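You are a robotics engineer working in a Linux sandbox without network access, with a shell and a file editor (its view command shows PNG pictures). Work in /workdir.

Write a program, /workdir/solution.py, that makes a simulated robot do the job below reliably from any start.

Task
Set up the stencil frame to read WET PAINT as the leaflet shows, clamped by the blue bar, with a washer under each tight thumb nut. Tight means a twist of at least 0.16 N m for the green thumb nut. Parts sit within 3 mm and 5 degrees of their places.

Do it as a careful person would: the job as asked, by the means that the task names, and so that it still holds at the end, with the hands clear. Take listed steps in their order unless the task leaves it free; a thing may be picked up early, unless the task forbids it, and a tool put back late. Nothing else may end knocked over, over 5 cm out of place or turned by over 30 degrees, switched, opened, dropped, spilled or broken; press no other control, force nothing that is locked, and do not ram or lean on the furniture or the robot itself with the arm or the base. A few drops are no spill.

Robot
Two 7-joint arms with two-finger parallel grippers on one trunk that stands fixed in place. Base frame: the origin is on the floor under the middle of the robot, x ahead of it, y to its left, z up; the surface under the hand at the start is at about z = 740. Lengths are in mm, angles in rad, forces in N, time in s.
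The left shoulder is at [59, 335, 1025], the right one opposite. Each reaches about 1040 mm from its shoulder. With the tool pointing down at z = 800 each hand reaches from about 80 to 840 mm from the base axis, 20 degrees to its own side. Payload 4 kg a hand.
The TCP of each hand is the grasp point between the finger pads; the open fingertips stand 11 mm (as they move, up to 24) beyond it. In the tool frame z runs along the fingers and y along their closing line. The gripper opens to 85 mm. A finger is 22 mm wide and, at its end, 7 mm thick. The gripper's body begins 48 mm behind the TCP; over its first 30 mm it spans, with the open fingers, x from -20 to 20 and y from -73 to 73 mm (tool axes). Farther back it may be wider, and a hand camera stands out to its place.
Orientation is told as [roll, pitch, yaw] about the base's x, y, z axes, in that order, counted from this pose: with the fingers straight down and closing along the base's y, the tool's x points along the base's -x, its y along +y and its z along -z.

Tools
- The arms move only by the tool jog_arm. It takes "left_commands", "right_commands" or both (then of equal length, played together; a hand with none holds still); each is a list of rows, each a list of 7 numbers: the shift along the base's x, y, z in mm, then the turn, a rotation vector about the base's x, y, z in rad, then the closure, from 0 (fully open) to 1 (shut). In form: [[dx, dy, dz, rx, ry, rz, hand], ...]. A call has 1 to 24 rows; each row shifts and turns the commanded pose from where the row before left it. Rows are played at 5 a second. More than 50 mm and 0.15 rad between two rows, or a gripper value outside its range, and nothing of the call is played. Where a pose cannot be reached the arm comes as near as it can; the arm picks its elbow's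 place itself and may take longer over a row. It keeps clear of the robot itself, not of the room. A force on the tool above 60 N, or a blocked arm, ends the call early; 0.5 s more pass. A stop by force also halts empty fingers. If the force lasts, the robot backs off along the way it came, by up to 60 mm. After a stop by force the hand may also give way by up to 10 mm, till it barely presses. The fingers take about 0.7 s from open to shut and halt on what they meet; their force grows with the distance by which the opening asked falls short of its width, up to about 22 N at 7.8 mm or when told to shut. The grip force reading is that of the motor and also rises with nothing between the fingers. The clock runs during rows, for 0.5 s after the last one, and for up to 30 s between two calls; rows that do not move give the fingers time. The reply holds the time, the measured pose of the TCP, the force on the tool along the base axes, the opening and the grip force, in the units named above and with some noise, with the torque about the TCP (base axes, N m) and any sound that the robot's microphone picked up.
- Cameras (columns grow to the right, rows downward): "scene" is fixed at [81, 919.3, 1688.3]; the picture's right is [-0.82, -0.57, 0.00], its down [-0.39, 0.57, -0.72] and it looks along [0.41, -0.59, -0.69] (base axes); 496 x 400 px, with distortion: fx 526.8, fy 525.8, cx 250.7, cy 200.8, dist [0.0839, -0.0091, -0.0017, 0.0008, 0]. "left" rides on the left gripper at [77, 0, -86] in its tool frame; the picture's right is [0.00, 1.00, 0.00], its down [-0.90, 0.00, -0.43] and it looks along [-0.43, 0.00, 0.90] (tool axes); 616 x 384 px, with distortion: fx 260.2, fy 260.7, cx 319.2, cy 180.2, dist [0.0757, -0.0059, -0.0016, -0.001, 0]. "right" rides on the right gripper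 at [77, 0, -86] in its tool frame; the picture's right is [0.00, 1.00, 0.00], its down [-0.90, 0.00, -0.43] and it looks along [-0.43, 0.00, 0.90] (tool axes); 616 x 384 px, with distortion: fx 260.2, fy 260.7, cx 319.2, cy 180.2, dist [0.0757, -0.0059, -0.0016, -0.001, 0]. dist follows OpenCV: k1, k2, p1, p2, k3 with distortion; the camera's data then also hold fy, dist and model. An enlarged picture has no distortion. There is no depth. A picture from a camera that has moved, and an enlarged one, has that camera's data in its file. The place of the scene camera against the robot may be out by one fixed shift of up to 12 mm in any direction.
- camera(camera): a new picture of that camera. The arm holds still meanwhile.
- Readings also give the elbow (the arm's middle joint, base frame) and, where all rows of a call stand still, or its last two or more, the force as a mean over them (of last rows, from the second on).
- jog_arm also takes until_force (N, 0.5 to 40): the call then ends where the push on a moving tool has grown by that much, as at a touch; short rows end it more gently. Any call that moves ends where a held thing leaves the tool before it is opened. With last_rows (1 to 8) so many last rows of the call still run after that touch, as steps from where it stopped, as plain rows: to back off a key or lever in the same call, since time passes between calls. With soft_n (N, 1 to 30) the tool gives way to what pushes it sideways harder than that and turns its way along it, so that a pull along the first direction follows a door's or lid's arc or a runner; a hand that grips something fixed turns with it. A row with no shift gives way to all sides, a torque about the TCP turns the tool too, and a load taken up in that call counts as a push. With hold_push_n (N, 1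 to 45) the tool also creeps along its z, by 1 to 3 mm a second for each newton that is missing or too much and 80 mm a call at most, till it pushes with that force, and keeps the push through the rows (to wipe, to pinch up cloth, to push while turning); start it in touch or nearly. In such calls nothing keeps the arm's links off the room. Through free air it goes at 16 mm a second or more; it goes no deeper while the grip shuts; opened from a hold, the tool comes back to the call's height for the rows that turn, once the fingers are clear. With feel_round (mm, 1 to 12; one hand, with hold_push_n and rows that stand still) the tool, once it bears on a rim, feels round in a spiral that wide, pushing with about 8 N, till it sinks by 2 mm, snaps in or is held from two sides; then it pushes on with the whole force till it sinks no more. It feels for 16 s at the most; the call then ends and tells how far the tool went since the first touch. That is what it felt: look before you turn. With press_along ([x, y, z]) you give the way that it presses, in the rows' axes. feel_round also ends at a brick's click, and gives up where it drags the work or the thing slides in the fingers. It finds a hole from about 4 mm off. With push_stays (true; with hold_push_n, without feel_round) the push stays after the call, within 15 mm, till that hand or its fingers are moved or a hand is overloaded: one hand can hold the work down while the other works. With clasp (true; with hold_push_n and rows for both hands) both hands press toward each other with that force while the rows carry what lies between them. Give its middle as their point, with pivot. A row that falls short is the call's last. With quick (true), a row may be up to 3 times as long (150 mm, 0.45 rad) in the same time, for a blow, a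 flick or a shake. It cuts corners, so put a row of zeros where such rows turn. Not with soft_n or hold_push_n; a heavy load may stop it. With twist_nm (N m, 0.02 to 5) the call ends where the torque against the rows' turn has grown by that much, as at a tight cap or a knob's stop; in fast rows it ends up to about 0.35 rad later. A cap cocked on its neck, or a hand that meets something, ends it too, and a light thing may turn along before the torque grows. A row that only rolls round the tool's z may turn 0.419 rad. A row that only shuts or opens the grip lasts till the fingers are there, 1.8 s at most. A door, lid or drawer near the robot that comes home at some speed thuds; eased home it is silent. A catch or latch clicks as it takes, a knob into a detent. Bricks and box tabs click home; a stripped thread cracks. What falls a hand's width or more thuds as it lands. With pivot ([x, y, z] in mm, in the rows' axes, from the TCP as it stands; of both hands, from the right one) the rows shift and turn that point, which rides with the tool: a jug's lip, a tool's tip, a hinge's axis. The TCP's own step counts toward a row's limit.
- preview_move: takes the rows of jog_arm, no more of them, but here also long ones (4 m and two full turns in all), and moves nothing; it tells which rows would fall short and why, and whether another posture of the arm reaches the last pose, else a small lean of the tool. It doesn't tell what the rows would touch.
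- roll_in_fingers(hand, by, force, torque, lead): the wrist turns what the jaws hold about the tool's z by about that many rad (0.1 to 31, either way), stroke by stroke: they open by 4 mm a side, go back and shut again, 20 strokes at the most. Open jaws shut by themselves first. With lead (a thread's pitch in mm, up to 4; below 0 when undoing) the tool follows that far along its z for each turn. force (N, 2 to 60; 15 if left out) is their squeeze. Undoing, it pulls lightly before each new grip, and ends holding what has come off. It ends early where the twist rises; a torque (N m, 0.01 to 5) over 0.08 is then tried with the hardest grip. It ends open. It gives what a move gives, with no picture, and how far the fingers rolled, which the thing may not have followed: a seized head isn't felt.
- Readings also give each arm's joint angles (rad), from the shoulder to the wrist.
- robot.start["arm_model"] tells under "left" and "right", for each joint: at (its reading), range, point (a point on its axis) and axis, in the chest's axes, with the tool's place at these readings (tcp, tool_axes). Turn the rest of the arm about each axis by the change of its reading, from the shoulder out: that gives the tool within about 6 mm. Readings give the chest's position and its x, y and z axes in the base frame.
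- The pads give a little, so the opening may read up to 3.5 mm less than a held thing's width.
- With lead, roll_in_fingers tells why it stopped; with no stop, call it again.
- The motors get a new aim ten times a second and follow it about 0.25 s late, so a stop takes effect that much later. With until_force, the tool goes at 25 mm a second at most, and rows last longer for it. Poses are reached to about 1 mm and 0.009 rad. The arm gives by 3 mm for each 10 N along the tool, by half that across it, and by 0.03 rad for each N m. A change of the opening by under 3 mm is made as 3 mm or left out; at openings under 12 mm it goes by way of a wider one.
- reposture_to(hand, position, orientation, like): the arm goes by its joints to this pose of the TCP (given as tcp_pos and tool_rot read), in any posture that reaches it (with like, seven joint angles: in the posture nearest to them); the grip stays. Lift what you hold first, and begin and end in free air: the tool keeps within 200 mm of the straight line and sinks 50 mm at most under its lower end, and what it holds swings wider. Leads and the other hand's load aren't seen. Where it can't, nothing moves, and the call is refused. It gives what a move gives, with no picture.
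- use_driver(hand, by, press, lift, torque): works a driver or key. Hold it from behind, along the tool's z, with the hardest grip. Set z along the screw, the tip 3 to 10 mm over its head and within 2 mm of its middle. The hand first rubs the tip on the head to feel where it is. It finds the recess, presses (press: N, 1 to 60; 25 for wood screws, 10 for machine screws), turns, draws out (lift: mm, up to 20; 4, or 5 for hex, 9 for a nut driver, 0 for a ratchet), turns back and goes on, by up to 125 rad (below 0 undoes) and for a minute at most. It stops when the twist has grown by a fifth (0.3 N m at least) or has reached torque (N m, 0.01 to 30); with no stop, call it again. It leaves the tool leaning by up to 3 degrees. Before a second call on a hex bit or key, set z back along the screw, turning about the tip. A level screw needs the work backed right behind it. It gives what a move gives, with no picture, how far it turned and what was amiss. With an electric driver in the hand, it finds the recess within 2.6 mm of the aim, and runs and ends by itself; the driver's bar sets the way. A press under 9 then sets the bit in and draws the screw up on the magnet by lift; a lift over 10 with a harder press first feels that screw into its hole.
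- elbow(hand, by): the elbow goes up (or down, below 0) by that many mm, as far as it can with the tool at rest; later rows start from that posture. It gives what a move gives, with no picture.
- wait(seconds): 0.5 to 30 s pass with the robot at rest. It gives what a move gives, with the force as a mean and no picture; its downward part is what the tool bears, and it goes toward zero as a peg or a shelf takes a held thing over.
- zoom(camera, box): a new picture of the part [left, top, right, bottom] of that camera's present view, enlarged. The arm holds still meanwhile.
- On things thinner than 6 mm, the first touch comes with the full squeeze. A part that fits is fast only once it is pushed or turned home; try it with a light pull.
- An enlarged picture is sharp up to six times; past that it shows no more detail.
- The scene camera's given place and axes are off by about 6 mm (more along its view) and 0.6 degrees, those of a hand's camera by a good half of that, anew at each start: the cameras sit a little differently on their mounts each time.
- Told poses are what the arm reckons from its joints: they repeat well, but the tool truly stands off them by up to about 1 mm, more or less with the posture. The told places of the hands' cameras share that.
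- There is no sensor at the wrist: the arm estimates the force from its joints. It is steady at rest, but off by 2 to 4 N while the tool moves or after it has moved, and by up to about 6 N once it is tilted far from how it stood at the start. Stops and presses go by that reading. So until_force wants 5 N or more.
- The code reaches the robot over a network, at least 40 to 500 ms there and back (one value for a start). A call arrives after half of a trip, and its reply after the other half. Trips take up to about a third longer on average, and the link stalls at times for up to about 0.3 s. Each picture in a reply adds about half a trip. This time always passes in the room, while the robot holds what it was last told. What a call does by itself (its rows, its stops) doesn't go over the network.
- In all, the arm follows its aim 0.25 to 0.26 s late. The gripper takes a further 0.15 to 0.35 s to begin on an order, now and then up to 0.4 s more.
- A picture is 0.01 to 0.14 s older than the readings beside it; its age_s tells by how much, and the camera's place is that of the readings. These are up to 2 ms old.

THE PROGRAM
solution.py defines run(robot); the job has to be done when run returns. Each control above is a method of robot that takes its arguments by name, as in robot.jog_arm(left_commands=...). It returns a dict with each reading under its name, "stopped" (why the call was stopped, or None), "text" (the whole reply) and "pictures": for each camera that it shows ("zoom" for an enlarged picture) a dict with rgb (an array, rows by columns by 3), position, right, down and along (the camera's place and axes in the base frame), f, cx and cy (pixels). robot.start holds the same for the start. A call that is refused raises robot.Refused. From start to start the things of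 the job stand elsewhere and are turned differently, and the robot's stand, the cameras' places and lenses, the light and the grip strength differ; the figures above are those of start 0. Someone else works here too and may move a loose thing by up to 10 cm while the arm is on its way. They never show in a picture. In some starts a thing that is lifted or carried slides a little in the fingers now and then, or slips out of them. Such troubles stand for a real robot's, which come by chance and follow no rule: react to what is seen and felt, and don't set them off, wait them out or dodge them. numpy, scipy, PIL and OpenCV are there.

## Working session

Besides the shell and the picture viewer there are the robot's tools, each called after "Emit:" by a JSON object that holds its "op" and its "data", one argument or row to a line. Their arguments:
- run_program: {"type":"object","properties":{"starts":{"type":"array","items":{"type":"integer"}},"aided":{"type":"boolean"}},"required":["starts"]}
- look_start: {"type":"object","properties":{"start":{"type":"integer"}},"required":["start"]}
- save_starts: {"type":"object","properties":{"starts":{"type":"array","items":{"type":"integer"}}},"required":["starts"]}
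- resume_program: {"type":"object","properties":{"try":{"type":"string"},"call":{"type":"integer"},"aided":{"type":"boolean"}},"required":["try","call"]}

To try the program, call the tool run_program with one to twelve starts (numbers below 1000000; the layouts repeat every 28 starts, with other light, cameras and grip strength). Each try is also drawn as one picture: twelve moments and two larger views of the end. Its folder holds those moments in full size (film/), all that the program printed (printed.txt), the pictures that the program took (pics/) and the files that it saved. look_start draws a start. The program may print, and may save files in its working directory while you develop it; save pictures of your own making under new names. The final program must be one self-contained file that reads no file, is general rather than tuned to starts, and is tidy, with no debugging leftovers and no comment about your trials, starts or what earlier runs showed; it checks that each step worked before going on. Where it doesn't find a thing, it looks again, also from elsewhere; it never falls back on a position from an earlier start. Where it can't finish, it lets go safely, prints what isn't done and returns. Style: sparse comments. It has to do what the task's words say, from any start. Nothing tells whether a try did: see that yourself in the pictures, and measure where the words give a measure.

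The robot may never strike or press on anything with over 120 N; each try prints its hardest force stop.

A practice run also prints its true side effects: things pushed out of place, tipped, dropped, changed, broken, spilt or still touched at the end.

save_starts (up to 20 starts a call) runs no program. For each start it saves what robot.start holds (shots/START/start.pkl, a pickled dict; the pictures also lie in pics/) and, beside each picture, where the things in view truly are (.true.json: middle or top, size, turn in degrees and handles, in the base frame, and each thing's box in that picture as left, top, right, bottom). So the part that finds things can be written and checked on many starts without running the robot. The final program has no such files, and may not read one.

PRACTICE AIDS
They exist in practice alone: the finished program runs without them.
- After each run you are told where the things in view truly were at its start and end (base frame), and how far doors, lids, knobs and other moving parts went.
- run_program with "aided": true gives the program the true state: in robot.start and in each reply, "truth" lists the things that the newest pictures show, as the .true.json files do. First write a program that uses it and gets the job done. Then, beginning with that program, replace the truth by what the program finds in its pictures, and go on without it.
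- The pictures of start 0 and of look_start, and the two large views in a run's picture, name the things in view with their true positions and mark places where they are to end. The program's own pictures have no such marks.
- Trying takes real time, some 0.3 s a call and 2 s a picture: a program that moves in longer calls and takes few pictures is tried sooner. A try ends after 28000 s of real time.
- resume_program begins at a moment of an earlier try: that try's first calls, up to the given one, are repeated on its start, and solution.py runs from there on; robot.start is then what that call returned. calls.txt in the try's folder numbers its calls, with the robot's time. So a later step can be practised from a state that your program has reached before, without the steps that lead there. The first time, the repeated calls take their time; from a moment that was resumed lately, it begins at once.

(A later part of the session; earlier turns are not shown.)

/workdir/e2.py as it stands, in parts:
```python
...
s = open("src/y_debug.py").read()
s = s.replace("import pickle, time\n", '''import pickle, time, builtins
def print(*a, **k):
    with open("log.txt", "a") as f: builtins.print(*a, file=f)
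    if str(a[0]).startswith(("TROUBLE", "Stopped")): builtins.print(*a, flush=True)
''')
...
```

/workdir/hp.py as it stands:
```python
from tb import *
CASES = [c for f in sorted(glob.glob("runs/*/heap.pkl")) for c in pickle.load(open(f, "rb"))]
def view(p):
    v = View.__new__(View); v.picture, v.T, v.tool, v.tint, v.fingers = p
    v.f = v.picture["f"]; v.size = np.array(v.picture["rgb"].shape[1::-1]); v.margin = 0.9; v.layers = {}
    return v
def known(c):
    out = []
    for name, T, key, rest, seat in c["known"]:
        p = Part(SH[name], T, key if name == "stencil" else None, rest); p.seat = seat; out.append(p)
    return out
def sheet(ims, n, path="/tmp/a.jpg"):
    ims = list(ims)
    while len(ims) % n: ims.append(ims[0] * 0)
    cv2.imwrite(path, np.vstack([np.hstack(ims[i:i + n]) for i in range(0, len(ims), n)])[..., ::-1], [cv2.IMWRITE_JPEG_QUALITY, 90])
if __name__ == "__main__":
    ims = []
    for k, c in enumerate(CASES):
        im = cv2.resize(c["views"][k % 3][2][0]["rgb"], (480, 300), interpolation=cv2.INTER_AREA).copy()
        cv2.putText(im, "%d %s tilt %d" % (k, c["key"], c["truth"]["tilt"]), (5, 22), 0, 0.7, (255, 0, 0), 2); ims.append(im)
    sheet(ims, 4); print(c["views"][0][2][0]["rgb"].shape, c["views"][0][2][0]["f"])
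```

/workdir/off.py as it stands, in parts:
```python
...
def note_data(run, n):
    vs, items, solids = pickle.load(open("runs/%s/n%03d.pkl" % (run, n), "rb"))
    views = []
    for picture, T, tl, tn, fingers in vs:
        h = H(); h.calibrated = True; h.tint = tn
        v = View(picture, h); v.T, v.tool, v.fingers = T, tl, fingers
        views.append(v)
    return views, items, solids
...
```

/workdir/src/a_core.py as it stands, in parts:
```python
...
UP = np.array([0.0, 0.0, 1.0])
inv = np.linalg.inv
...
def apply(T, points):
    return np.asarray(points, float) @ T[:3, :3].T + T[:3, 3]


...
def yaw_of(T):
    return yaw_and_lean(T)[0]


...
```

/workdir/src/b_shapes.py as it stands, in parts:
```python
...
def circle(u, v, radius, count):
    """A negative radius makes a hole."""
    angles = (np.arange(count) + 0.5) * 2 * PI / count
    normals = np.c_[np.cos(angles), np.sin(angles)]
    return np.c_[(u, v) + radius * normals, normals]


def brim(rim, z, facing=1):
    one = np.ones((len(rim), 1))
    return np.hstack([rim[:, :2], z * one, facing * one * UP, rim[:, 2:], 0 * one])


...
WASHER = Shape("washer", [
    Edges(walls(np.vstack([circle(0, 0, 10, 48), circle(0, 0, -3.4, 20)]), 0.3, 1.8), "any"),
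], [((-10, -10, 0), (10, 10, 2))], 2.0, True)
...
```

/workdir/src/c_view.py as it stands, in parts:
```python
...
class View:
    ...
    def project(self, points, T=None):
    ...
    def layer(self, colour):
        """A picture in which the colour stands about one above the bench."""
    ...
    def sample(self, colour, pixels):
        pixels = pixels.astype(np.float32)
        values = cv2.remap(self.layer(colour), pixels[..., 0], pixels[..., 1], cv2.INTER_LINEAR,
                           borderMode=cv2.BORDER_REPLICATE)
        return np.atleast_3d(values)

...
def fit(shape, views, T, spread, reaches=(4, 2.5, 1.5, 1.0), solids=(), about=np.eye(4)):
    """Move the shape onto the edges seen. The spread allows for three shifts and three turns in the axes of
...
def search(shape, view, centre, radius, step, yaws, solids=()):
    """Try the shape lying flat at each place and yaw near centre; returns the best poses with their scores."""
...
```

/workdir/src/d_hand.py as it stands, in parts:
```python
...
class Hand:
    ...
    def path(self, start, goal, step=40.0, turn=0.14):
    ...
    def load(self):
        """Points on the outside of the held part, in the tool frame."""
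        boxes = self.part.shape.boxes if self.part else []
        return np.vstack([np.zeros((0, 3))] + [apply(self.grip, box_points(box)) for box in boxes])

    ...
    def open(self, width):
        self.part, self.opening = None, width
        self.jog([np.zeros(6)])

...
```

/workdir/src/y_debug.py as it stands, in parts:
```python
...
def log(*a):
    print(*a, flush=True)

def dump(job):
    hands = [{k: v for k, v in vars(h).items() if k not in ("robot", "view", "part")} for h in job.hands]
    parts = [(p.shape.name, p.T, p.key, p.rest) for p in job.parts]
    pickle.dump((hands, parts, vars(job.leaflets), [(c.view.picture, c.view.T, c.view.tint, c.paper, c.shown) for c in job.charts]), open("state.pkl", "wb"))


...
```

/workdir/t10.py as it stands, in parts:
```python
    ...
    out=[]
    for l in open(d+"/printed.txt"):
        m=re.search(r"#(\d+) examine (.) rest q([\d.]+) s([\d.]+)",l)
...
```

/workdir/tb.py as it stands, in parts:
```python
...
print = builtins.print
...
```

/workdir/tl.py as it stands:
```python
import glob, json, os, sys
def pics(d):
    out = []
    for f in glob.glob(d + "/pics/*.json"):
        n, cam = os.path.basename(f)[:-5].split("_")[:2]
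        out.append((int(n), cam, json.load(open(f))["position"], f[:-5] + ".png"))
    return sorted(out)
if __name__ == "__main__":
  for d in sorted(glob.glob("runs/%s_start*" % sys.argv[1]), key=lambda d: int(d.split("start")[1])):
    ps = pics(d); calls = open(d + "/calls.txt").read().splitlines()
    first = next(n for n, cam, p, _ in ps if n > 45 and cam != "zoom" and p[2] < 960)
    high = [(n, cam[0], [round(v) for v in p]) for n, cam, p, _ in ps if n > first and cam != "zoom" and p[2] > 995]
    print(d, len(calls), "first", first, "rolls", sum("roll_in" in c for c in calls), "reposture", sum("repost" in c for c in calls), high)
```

View /tmp/a.jpg

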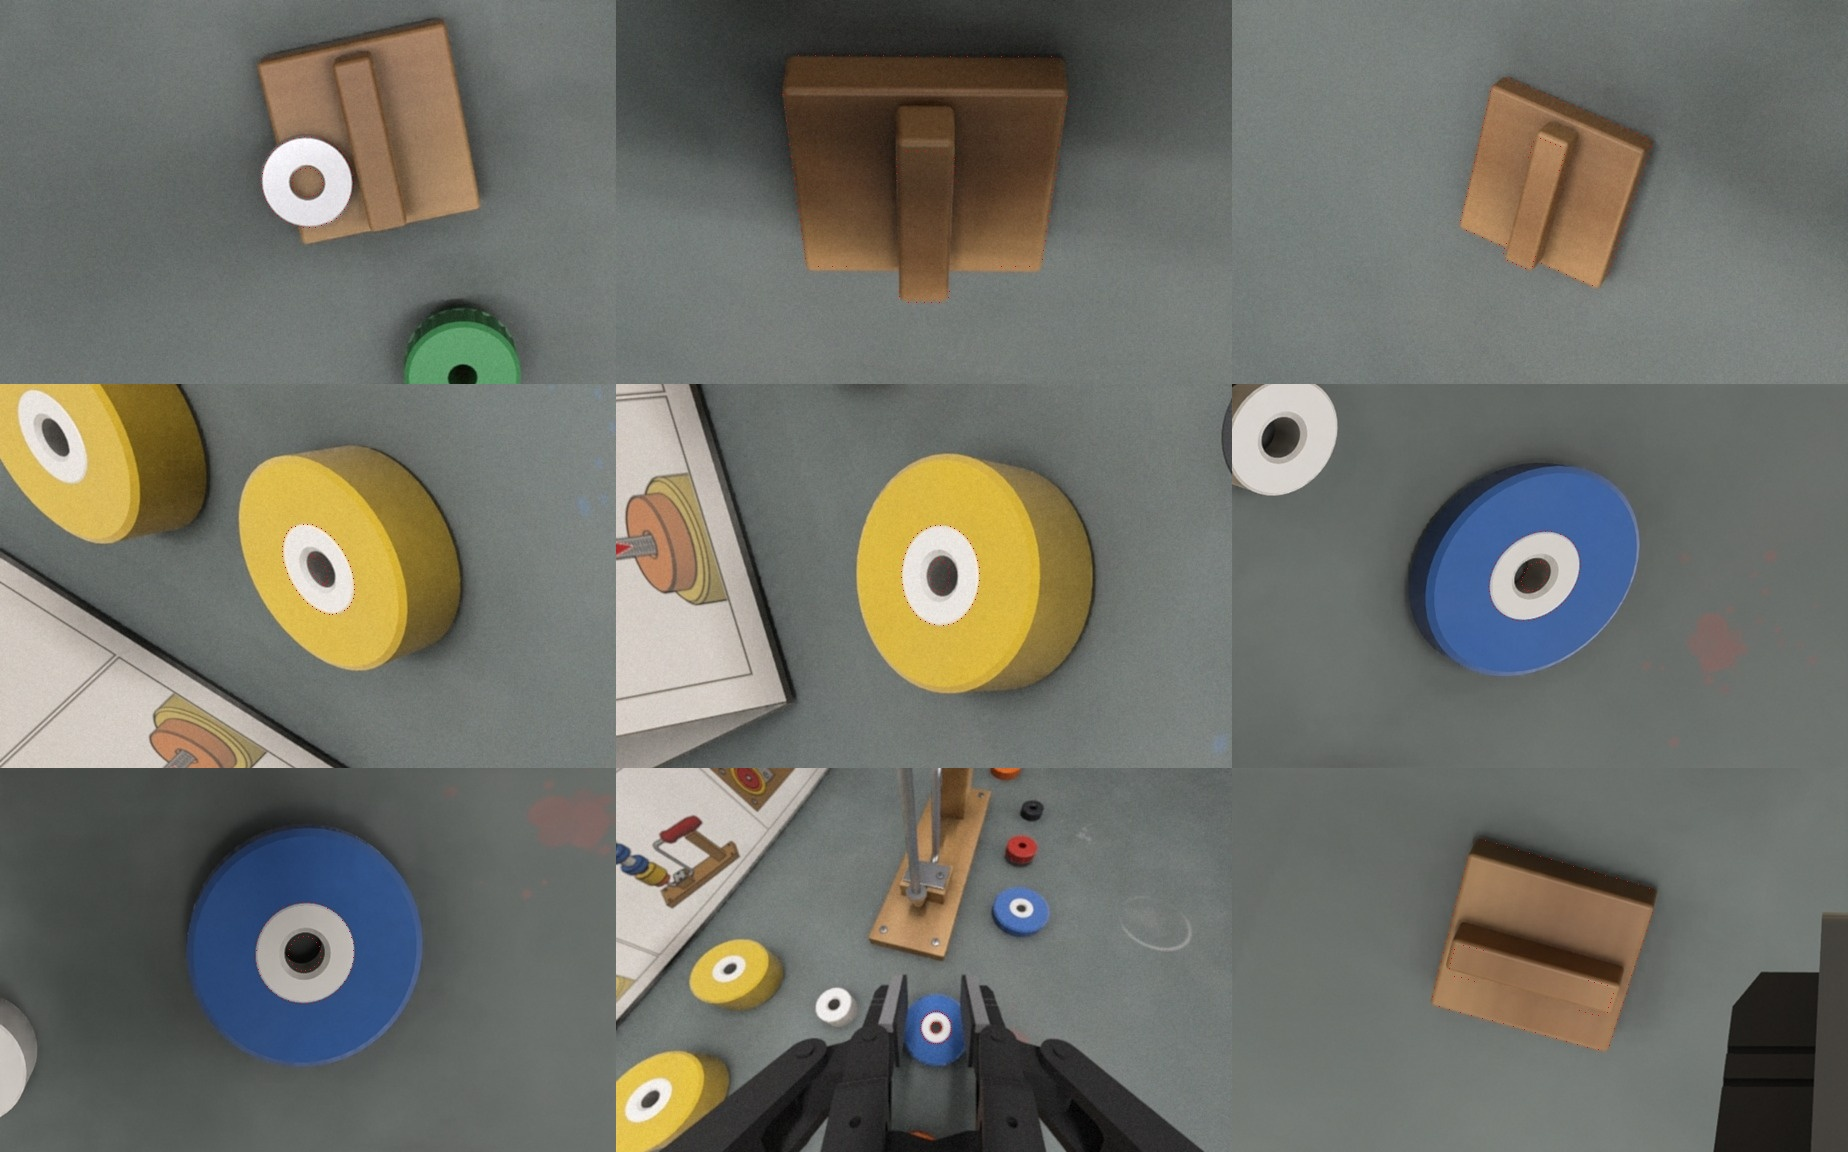

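```bash
cd /workdir && cat > wa.py <<'EOF'
from hp import *
import re, os
from multiprocessing import Pool
items = []
for d in sorted(glob.glob("runs/0[3-6]*")):
    f = d + "/log.txt" if os.path.exists(d + "/log.txt") else d + "/printed.txt"
    if int(d[5:8]) < 38 or not os.path.exists(f): continue
    for l in open(f):
        m = re.match(r"\s+#(\d+) (examine|confirm) \w (rest|washer) q([\d.]+) s([\d.]+)", l)
        if m and float(m[4]) > 0.6 and os.path.exists("%s/n%03d.pkl" % (d, int(m[1]))): items.append((d, int(m[1]), m[3], float(m[4])))
def one(it):
    d, n, kind, q = it
    vs, its, solids = pickle.load(open("%s/n%03d.pkl" % (d, n), "rb"))
    v, T = view(vs[0]), its[0][1]
    if kind == "rest":
        on = search(WASHER, v, T[:3, 3] + 16 * UP, 9, 0.5, [yaw_of(T)])
        if not on: return None
        w = fit(WASHER, [v], on[0][1], [2, 2, 0.4, 0.004, 0.004, 0.001], (1.5, 1, 0.7)); T, q = w.T, w.quality
    px = v.project(apply(T, brim(circle(0, 0, 6.8, 24), 2)[:, :3]))[None]
    out = v.project(apply(T, brim(circle(0, 0, 13, 24), 0)[:, :3]))[None]
    col = [float(v.sample(c, px).mean()) for c in ("wood", "yellow", "blue", "green")]
    tot = float(v.sample("total", px).mean()); bench = float(np.median(v.layer("total")))
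    c = v.project(T[:3, 3]); r = int(16 * v.f / apply(inv(v.T), T[:3, 3])[2])
    crop = cv2.getRectSubPix(v.picture["rgb"], (2 * r, 2 * r), tuple(map(float, c)))
    return it, q, T[2, 3], col, tot / bench, cv2.resize(crop, (96, 96), interpolation=cv2.INTER_AREA)
if __name__ == "__main__":
    print(len(items))
    with Pool(2) as p: res = [r for r in p.map(one, items) if r]
    pickle.dump(res, open("/tmp/wa.pkl", "wb"))
    res = [r for r in res if r[1] > 0.45]
    ims = []
    res.sort(key=lambda r: -r[3][0])
    sel = res[:60] + sorted(res[60:], key=lambda r: r[4])[:40] + sorted(res[60:], key=lambda r: r[1])[:20]
    for it, q, z, col, b, im in sel:
        im = np.vstack([im, np.zeros((30, 96, 3), np.uint8)])
        cv2.putText(im, "%s q%.2f z%d" % (it[2][0], q, z - 740), (1, 108), 0, 0.38, (255, 255, 255)); cv2.putText(im, "w%.2f b%.2f" % (col[0], b), (1, 122), 0, 0.38, (255, 255, 0)); ims.append(im)
    sheet(ims, 15); print(len(res))
EOF
python wa.py
```

```text
127
117
```

View /tmp/a.jpg

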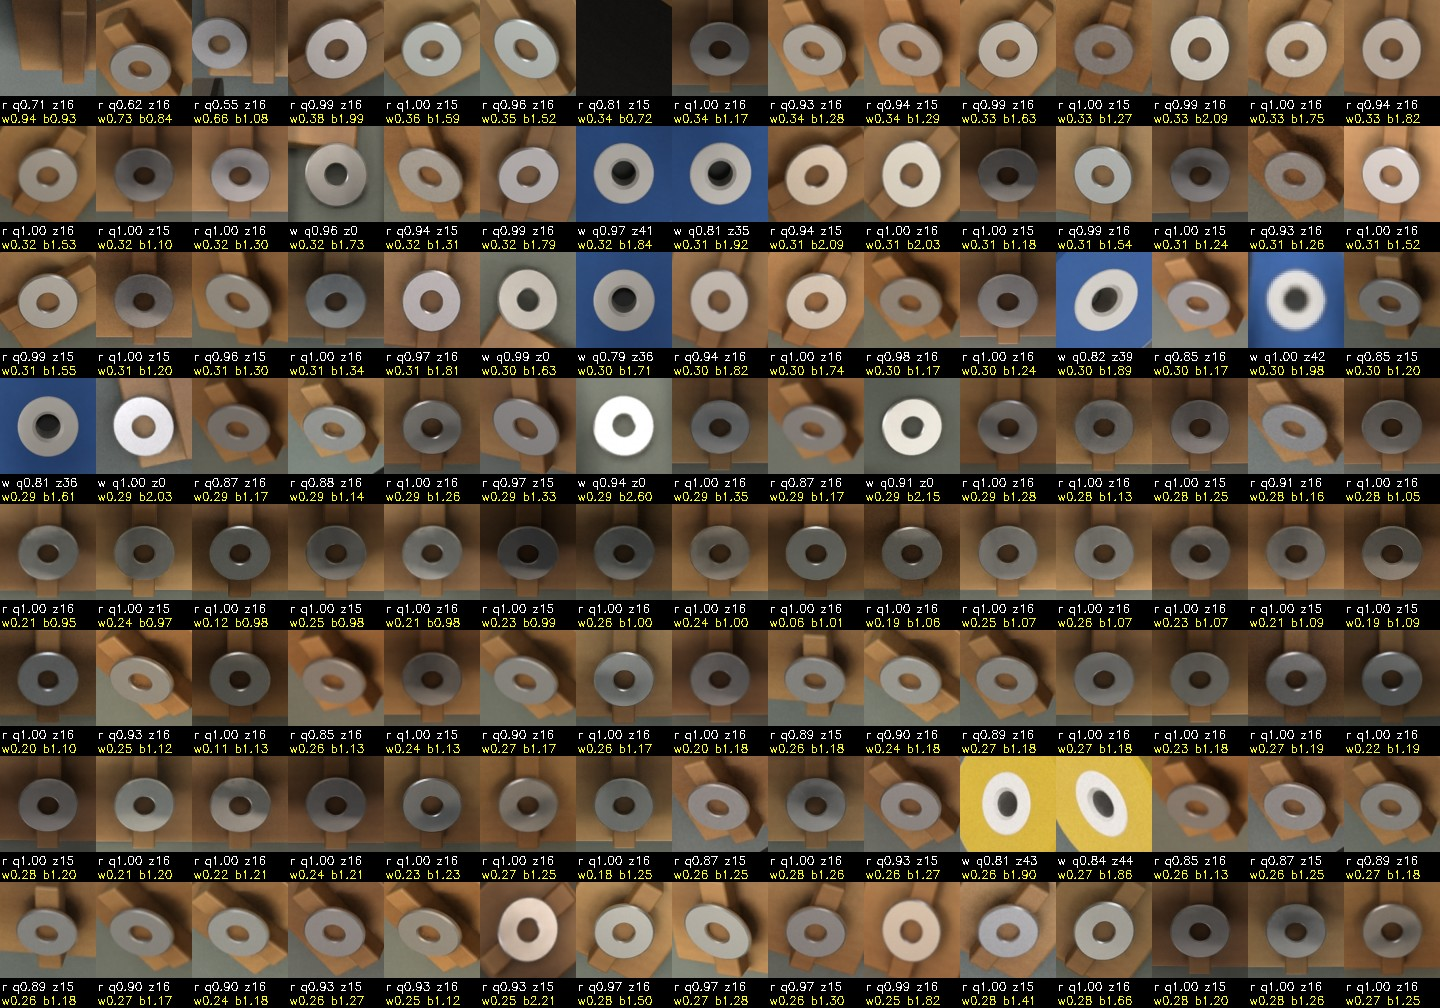

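```bash
cd /workdir && python - <<'EOF'
import pickle, numpy as np
from tl import pics
from hp import *
res = pickle.load(open("/tmp/wa.pkl", "rb"))
vals = []
for it, q, z, col, b, im in res:
    if q > 0.45: vals.append((round(float(im[40:56, 58:72].astype(float).sum(2).mean())), it[:3], round(q, 2), np.round(col, 2).tolist()))
for v in sorted(vals)[:5]: print(v)
print("max other colours", np.max([r[3][1:] for r in res if r[1] > 0.8], axis=0))
ps = [p for p in pics("runs/059_start59") if p[0] > 0]
calls = [l.split() for l in open("runs/059_start59/calls.txt") if l.split()[-1] in ("camera", "zoom")]
print(len(ps), len(calls))
print([(p[0], c[0]) for p, c in zip(ps, calls) if 428 < p[0] < 460])
EOF
```

```text
(52, ('runs/039_start9', 31, 'rest'), np.float64(0.81), [0.34, 0.05, 0.0, 0.0])
(136, ('runs/044_start13', 150, 'rest'), np.float64(1.0), [0.23, 0.0, 0.1, 0.0])
(152, ('runs/045_start15', 16, 'rest'), np.float64(0.62), [0.73, 0.31, 0.0, 0.0])
(178, ('runs/046_start42', 151, 'rest'), np.float64(1.0), [0.26, 0.0, 0.07, 0.0])
(186, ('runs/061_start59', 5, 'rest'), np.float64(0.71), [0.94, 0.47, 0.0, 0.0])
max other colours [0.05194065 0.14601696 0.        ]
268 268
[(429, '384'), (430, '385'), (431, '386'), (435, '390'), (436, '391'), (437, '392'), (438, '393'), (441, '396'), (442, '397'), (452, '406'), (453, '407'), (454, '408'), (455, '409'), (457, '411'), (458, '412')]
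```

```bash
cd /workdir && ls && ls src && wc -l src/* && cat fin.py ed.py mkt4.py
```

```text
__pycache__
base.py
cal.pkl
cal0.npy
dat.py
e1.py
e2.py
e3.py
e4.py
e5.py
e6.py
ed.py
fin.py
hp.py
hp2.py
hp3.py
hp4.py
hp5.py
hp6.py
lay.py
mk.sh
mkt.py
mkt2.py
mkt3.py
mkt4.py
mo.py
montage.py
off.py
pics
rep.py
runs
shots
sol_029.py
sol_034.py
sol_044.py
sol_045.py
sol_059.py
solution.py
src
src_bak1
src_bak2
src_bak3
src_bak4
src_bak5
src_bak6
src_bak7
src_bak8
src_bak9
start0
t1.py
t10.py
t2.py
t3.py
t4.py
t5.py
t6.py
t7.py
t8.py
t9.py
tb.py
tl.py
tl2.py
tl3.py
unused.py
wa.py
z_test.py
z_test2.py
z_test3.py
z_test4.py
a_core.py
b_shapes.py
c_view.py
d_hand.py
e_bench.py
f_job.py
y_debug.py
  108 src/a_core.py
  167 src/b_shapes.py
  282 src/c_view.py
  173 src/d_hand.py
  377 src/e_bench.py
  614 src/f_job.py
   48 src/y_debug.py
 1769 total
import glob, re, py_compile
src = "".join(open(f).read() for f in sorted(glob.glob("src/[a-f]_*.py")))
src = "".join(l for l in src.splitlines(True) if not re.match(r"\s*(note|log|log_jog|log_read|log_trouble|dump)\(", l))
open("solution.py", "w").write(src.rstrip() + "\n")
py_compile.compile("solution.py", doraise=True)
def sub(path, old, new):
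    path = "src/" + {"a": "a_core", "b": "b_shapes", "c": "c_view", "d": "d_hand", "e": "e_bench", "f": "f_job", "y": "y_debug"}[path] + ".py"
    s = open(path).read()
    assert s.count(old) == 1, (path, old, s.count(old))
    open(path, "w").write(s.replace(old, new))
def between(path, start, end, new):
    path = "src/" + {"a": "a_core", "b": "b_shapes", "c": "c_view", "d": "d_hand", "e": "e_bench", "f": "f_job", "y": "y_debug"}[path] + ".py"
    s = open(path).read()
    assert s.count(start) == 1, (path, start, s.count(start))
    i = s.index(start); j = s.index(end, i)
    open(path, "w").write(s[:i] + new + s[j:])
import sys, pickle, base64, glob, zlib
import numpy as np
# usage: mkt.py rundir "python options"
hands, parts, leaf, charts = pickle.load(open(sys.argv[1] + "/state.pkl", "rb"))
blob = base64.b64encode(zlib.compress(pickle.dumps((hands, parts, leaf, [])))).decode()
src = "".join(open(f).read() for f in sorted(glob.glob("src/[a-f]_*.py")) + ["src/y_debug.py"])
open("solution.py", "w").write(src + "\nBLOB = %r\nOPT = dict(%s)\n" % (blob, sys.argv[2]) + open("z_test4.py").read())
```

```bash
cd /workdir && cp sol_059.py solution.py && cat src/a_core.py src/b_*.py
```

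```text
"""Set up the stencil frame to read WET PAINT, clamp it, and tighten both thumb nuts."""
from collections import namedtuple
from contextlib import suppress
from functools import lru_cache
from itertools import product

import cv2
import numpy as np
from scipy.ndimage import grey_opening, maximum_filter
from scipy.spatial.transform import Rotation

PI = np.pi
UP = np.array([0.0, 0.0, 1.0])
inv = np.linalg.inv
norm = np.linalg.norm


class Trouble(Exception):
    """A step did not work; the caller looks again and retries."""


class FrameLost(Trouble):
    """The frame doesn't show where it is expected."""


# ---------------------------------------------------------------- poses

def pose(place=(0, 0, 0), yaw=0.0, lean=(0, 0, 0)):
    T = np.eye(4)
    T[:3, :3] = (Rotation.from_rotvec(np.array(lean, float)) * Rotation.from_euler("z", yaw)).as_matrix()
    T[:3, 3] = place
    return T


DOWN = np.diag([-1.0, 1.0, -1.0, 1.0])
CAMERA = pose((77, 0, -86), PI / 2, (0, -np.radians(25.5), 0))


def tool(place, yaw=0.0, lean=(0, 0, 0)):
    return pose(place, yaw, lean) @ DOWN


def apply(T, points):
    return np.asarray(points, float) @ T[:3, :3].T + T[:3, 3]


def shifted(T, by):
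    return pose(by) @ T


def raised(T, by):
    return shifted(T, (0, 0, by))


def twist(x):
    return pose(x[:3], 0.0, x[3:6])


def untwist(T):
    return np.r_[T[:3, 3], Rotation.from_matrix(T[:3, :3]).as_rotvec()]


def tilt_of(T):
    return np.arccos(np.clip(T[2, 2], -1, 1))


def lean_of(tool_pose):
    return tilt_of(tool_pose @ DOWN)


def yaw_and_lean(T):
    axis = np.cross(UP, T[:3, 2])
    lean = axis / max(norm(axis), 1e-9) * tilt_of(T)
    level = Rotation.from_rotvec(-lean).as_matrix() @ T[:3, :3]
    return np.arctan2(level[1, 0], level[0, 0]), lean


def yaw_of(T):
    return yaw_and_lean(T)[0]


def bearing(vector):
    return np.arctan2(vector[1], vector[0])


def apart(A, B):
    return norm(A[:2, 3] - B[:2, 3])


def offset(A, B):
    """How far two poses differ, a turn counted at a lever of 100."""
    return norm(untwist(inv(A) @ B) * [1, 1, 1, 100, 100, 100])


def grid(*axes):
    return np.stack(np.meshgrid(*axes, indexing="ij"), -1).reshape(-1, len(axes)).astype(float)


def unit(vectors):
    return vectors / np.maximum(norm(vectors, axis=-1, keepdims=True), 1e-9)


def box_gap(points, T, box):
    """How far each point lies outside the box; below zero inside it."""
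    local = apply(inv(T), points)
    out = np.maximum(np.array(box[0]) - local, local - np.array(box[1]))
    return norm(np.maximum(out, 0), axis=-1) + np.minimum(out.max(-1), 0)


# ---------------------------------------------------------------- shapes of the parts

BENCH = 740.0
FRAME_TOP, PIN_TOP, STUD_TOP = 11.0, 19.0, 43.0
PITCH, PIN_V, STUD_U, STUD_V, LIP_V = 37.0, 31.0, 190.0, 18.0, -37.0
TEXT = "WET PAINT"
STROKES = {
    "W": [[(-10.3, 4), (-5.2, -22), (0, -1.5), (5.2, -22), (10.3, 4)]],
    "E": [[(-7.4, 4), (-7.4, -22)], [(-1.5, 4), (7.6, 4)], [(-1.5, -9), (4.6, -9)], [(-1.5, -22), (7.6, -22)]],
    "T": [[(-9, 4), (9, 4)], [(0, 4), (0, -22)]],
    "P": [[(-6.5, 4), (-6.5, -22)], [(0, 4.2), (5, 3.2), (8.5, -1), (8.5, -5), (5, -9.5), (0, -10.6)]],
    "A": [[(-9.5, -22), (0, 4)], [(4, -4), (9.8, -22)], [(0, -14.2), (7, -14.2)]],
    "I": [[(-4.6, 4), (4.6, 4)], [(0, 4), (0, -22)], [(-4.6, -22), (4.6, -22)]],
    "N": [[(-7.7, -22), (-7.7, 4), (7.9, -22), (7.9, 4)]],
    " ": [],
}

# An edge row holds a point and the normals of the two faces that meet there.
Edges = namedtuple("Edges", "rows colour sign behind lie", defaults=(1, (), np.eye(4)))
Shape = namedtuple("Shape", "name edges boxes level round", defaults=(False,))


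def line(corners, pitch, gap=1.5):
    """Points and outward normals along a line that has the material on its left."""
    rows = []
    for a, b in zip(np.array(corners[:-1], float), np.array(corners[1:], float)):
        length, way = norm(b - a), unit(b - a)
        steps = np.linspace(gap, length - gap, max(2, round(length / pitch)))
        rows += [[*(a + s * way), way[1], -way[0]] for s in steps]
    return np.array(rows)


def oblong(u0, v0, u1, v1, pitch, gap=1.5):
    return line([(u0, v0), (u1, v0), (u1, v1), (u0, v1), (u0, v0)], pitch, gap)


def circle(u, v, radius, count):
    """A negative radius makes a hole."""
    angles = (np.arange(count) + 0.5) * 2 * PI / count
    normals = np.c_[np.cos(angles), np.sin(angles)]
    return np.c_[(u, v) + radius * normals, normals]


def brim(rim, z, facing=1):
    one = np.ones((len(rim), 1))
    return np.hstack([rim[:, :2], z * one, facing * one * UP, rim[:, 2:], 0 * one])


def walls(rim, low, high):
    return np.vstack([brim(rim, low, -1), brim(rim, high)])


def face(rim, z, facing=1):
    """The outline of a face, all of which counts when the face shows."""
    rows = brim(rim, z, facing)
    rows[:, 6:] = 0.01 * rows[:, 6:] - facing * UP
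    return rows


def post(u, v, radius, heights):
    rim = circle(u, v, radius, 16)
    before, after = (np.c_[unit(rim[:, 2:] + np.roll(rim[:, 2:], k, 0)), np.zeros(16)] for k in (1, -1))
    return np.vstack([np.c_[rim[:, :2], np.full(16, z), before, after] for z in heights])


def frame_shape(free_slots=range(9), with_pins=True):
    window = oblong(-166, -28, 166, 10, 6, 3) * (1, 1, -1, -1)
    window = window[np.isin(np.round(window[:, 0] / PITCH) + 4, free_slots)]
    ends = np.vstack([line([(206, -46), (206, 46)], 3, 9), line([(-206, 46), (-206, -46)], 3, 9)])
    edges = [Edges(face(np.vstack([oblong(-206, -46, 206, 46, 6, 9), ends, window]), FRAME_TOP), "light")]
    pins = [(PITCH * (slot - 4) + side, PIN_V, 2.5) for slot in free_slots for side in (-10, 10)]
    if pins and with_pins:
        rows = [np.vstack([brim(circle(*pin, 16), FRAME_TOP, -1), post(*pin, FRAME_TOP + np.r_[1:4])]) for pin in pins]
        edges.append(Edges(np.vstack(rows), "light", -1))
    studs = [((u - 3, STUD_V - 3, 0), (u + 3, STUD_V + 3, STUD_TOP)) for u in (-STUD_U, STUD_U)]
    row_of_pins = ((-161, PIN_V - 2.5, 0), (161, PIN_V + 2.5, PIN_TOP))
    return Shape("frame", edges, [((-206, -46, 0), (206, 46, FRAME_TOP)), row_of_pins, *studs], FRAME_TOP)


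FRAME = frame_shape()
PLATE, LIP = ((-18, -36, 0), (18, 38, 2)), ((-18, -38, 0), (18, -36, 16))
STENCIL = Shape("stencil", [
    Edges(face(np.vstack([line([(18, -36), (18, 38), (-18, 38), (-18, -36)], 2.5),
                          circle(-10, PIN_V, -3, 10), circle(10, PIN_V, -3, 10)]), 1.9), "lit yellow", 1, [LIP]),
    Edges(np.vstack([walls(line([(-18, -38), (18, -38)], 2.5), 0, 16), brim(line([(18, -36), (-18, -36)], 2.5), 16),
                     [[18 * u, LIP_V + v, z, u, 0, 0, 0, v, 0] for u, v, z in product((-1, 1), (-1, 1), (5, 9, 13))]]),
          "yellow", 1, [PLATE]),
], [PLATE, LIP], 2.0)


def lettered(letter):
    """A stencil as it shows against others: by any contrast along its rim and round its letter."""
    sides = [line(way, 2.5, 2) for stroke in STROKES[letter] for way in (stroke, stroke[::-1])]
    cuts = np.vstack([np.zeros((0, 4)), *sides])
    plate, lip = STENCIL.edges
    rows = np.vstack([plate.rows, face(np.c_[cuts[:, :2] + 1.8 * cuts[:, 2:], -cuts[:, 2:]], 2)])
    return STENCIL._replace(edges=[plate._replace(rows=rows, colour="any"), lip._replace(colour="any")])


BAR = Shape("bar", [
    Edges(walls(np.vstack([line([(-202, -7.5), (202, -7.5)], 4), line([(202, -7.5), (202, 7.5)], 1.2),
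                           line([(202, 7.5), (-202, 7.5)], 4), line([(-202, 7.5), (-202, -7.5)], 1.2)]), 0, 12),
          "blue"),
    Edges(face(np.vstack([circle(u, 0, -4.2, 16) for u in (-STUD_U, STUD_U)]), 12), "light"),
], [((-202, -7.5, 0), (202, 7.5, 12))], 6.0)

WASHER = Shape("washer", [
    Edges(walls(np.vstack([circle(0, 0, 10, 48), circle(0, 0, -3.4, 20)]), 0.3, 1.8), "any"),
], [((-10, -10, 0), (10, 10, 2))], 2.0, True)

RIDGE, UNDER_WASHER = ((-4, -17, 0), (4, 17, 16)), ((-10, -10, 16), (10, 10, 18))
REST = Shape("rest", [
    Edges(walls(oblong(-20, -20, 20, 20, 2.5, 2), 0, 6), "wood", 1, [RIDGE, UNDER_WASHER]),
    Edges(face(oblong(-4, -17, 4, 17, 1.5), 16), "any", 1, [UNDER_WASHER]),
], [((-20, -20, 0), (20, 20, 6)), RIDGE], 6.0)

DISC, COLLAR = ((-13, -13, 6.4), (13, 13, 16)), ((-5, -5, 0), (5, 5, 6.4))
NUT = Shape("nut", [
    Edges(np.vstack([walls(circle(0, 0, 12.8, 40), 6.4, 15.4), post(0, 0, 13, (9, 13))]), "green", 1, [COLLAR]),
    Edges(np.vstack([brim(circle(0, 0, 7.4, 32), 0, -1), post(0, 0, 7.4, (2, 4))]), "green", 1, [DISC]),
    Edges(np.vstack([face(circle(0, 0, -3.1, 16), 16), face(circle(0, 0, -3.1, 16), 0, -1)]), "light"),
    Edges(face(circle(0, 0, 7.4, 24), 0, -1), "any"),
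], [((-13, -13, 0), (13, 13, 16))], 16.0, True)


def tipped_nut(name, tilt, middle, top):
    lie = pose((0, 0, middle), lean=(0, tilt, 0)) @ pose((0, 0, -11))
    edges = [each._replace(lie=lie) for each in NUT.edges]
    return Shape(name, edges, [((-13, -13, 0), (13, 13, top))], middle, tilt == PI)


NUTS = [NUT, tipped_nut("nut on its side", 0.84, 12.7, 25), tipped_nut("nut on its side", PI / 2, 13, 26),
        tipped_nut("nut on its top", PI, 5, 16)]

PALM = ((-20, -73, -80), (20, 73, -48))


def tip_reach(opening):
    return np.interp(opening, [0, 12, 26, 42, 85], [24.0, 24.4, 23.8, 22.2, 10.7])


def finger_boxes(opening):
    """Pad, finger and links of both sides, in the tool frame."""
    inner, tip = opening / 2, tip_reach(opening)
    sizes = [(11.2, 7.5, 38, 0), (8, 15.5, 60, 10), (13, 34, 80, 40), (15, 46, 100, 56), (20, 64, 125, 72)]
    return [((-x, min(side * inner, side * (inner + y)), tip - back),
             (x, max(side * inner, side * (inner + y)), tip - front))
            for side in (-1, 1) for x, y, back, front in sizes]


def box_points(box, pitch=25.0):
    return grid(*[np.linspace(a, b, int((b - a) / pitch) + 2) for a, b in zip(*box)])


def finger_points(opening):
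    pad, finger, _, _, _, other_pad, other_finger, _, _, _ = finger_boxes(opening)
    return np.vstack([box_points(box, 7.0) for box in (pad, finger, other_pad, other_finger)])


def hand_points(opening):
    """The outside of fingers, links, camera and wrist, in the tool frame."""
    links = [(x, side * (y + opening / 4), z) for x, side, (y, z) in
             product((-14, 14), (-1, 1), ((12, 24), (20, 10), (32, -18), (46, -42), (62, -62), (62, -100)))]
    wrist = [np.c_[circle(0, 0, 46, 12)[:, :2], np.full(12, z)] for z in range(-100, -360, -35)]
    return np.vstack([links, box_points(((50, -24, -120), (100, 24, -82))), *wrist])
```

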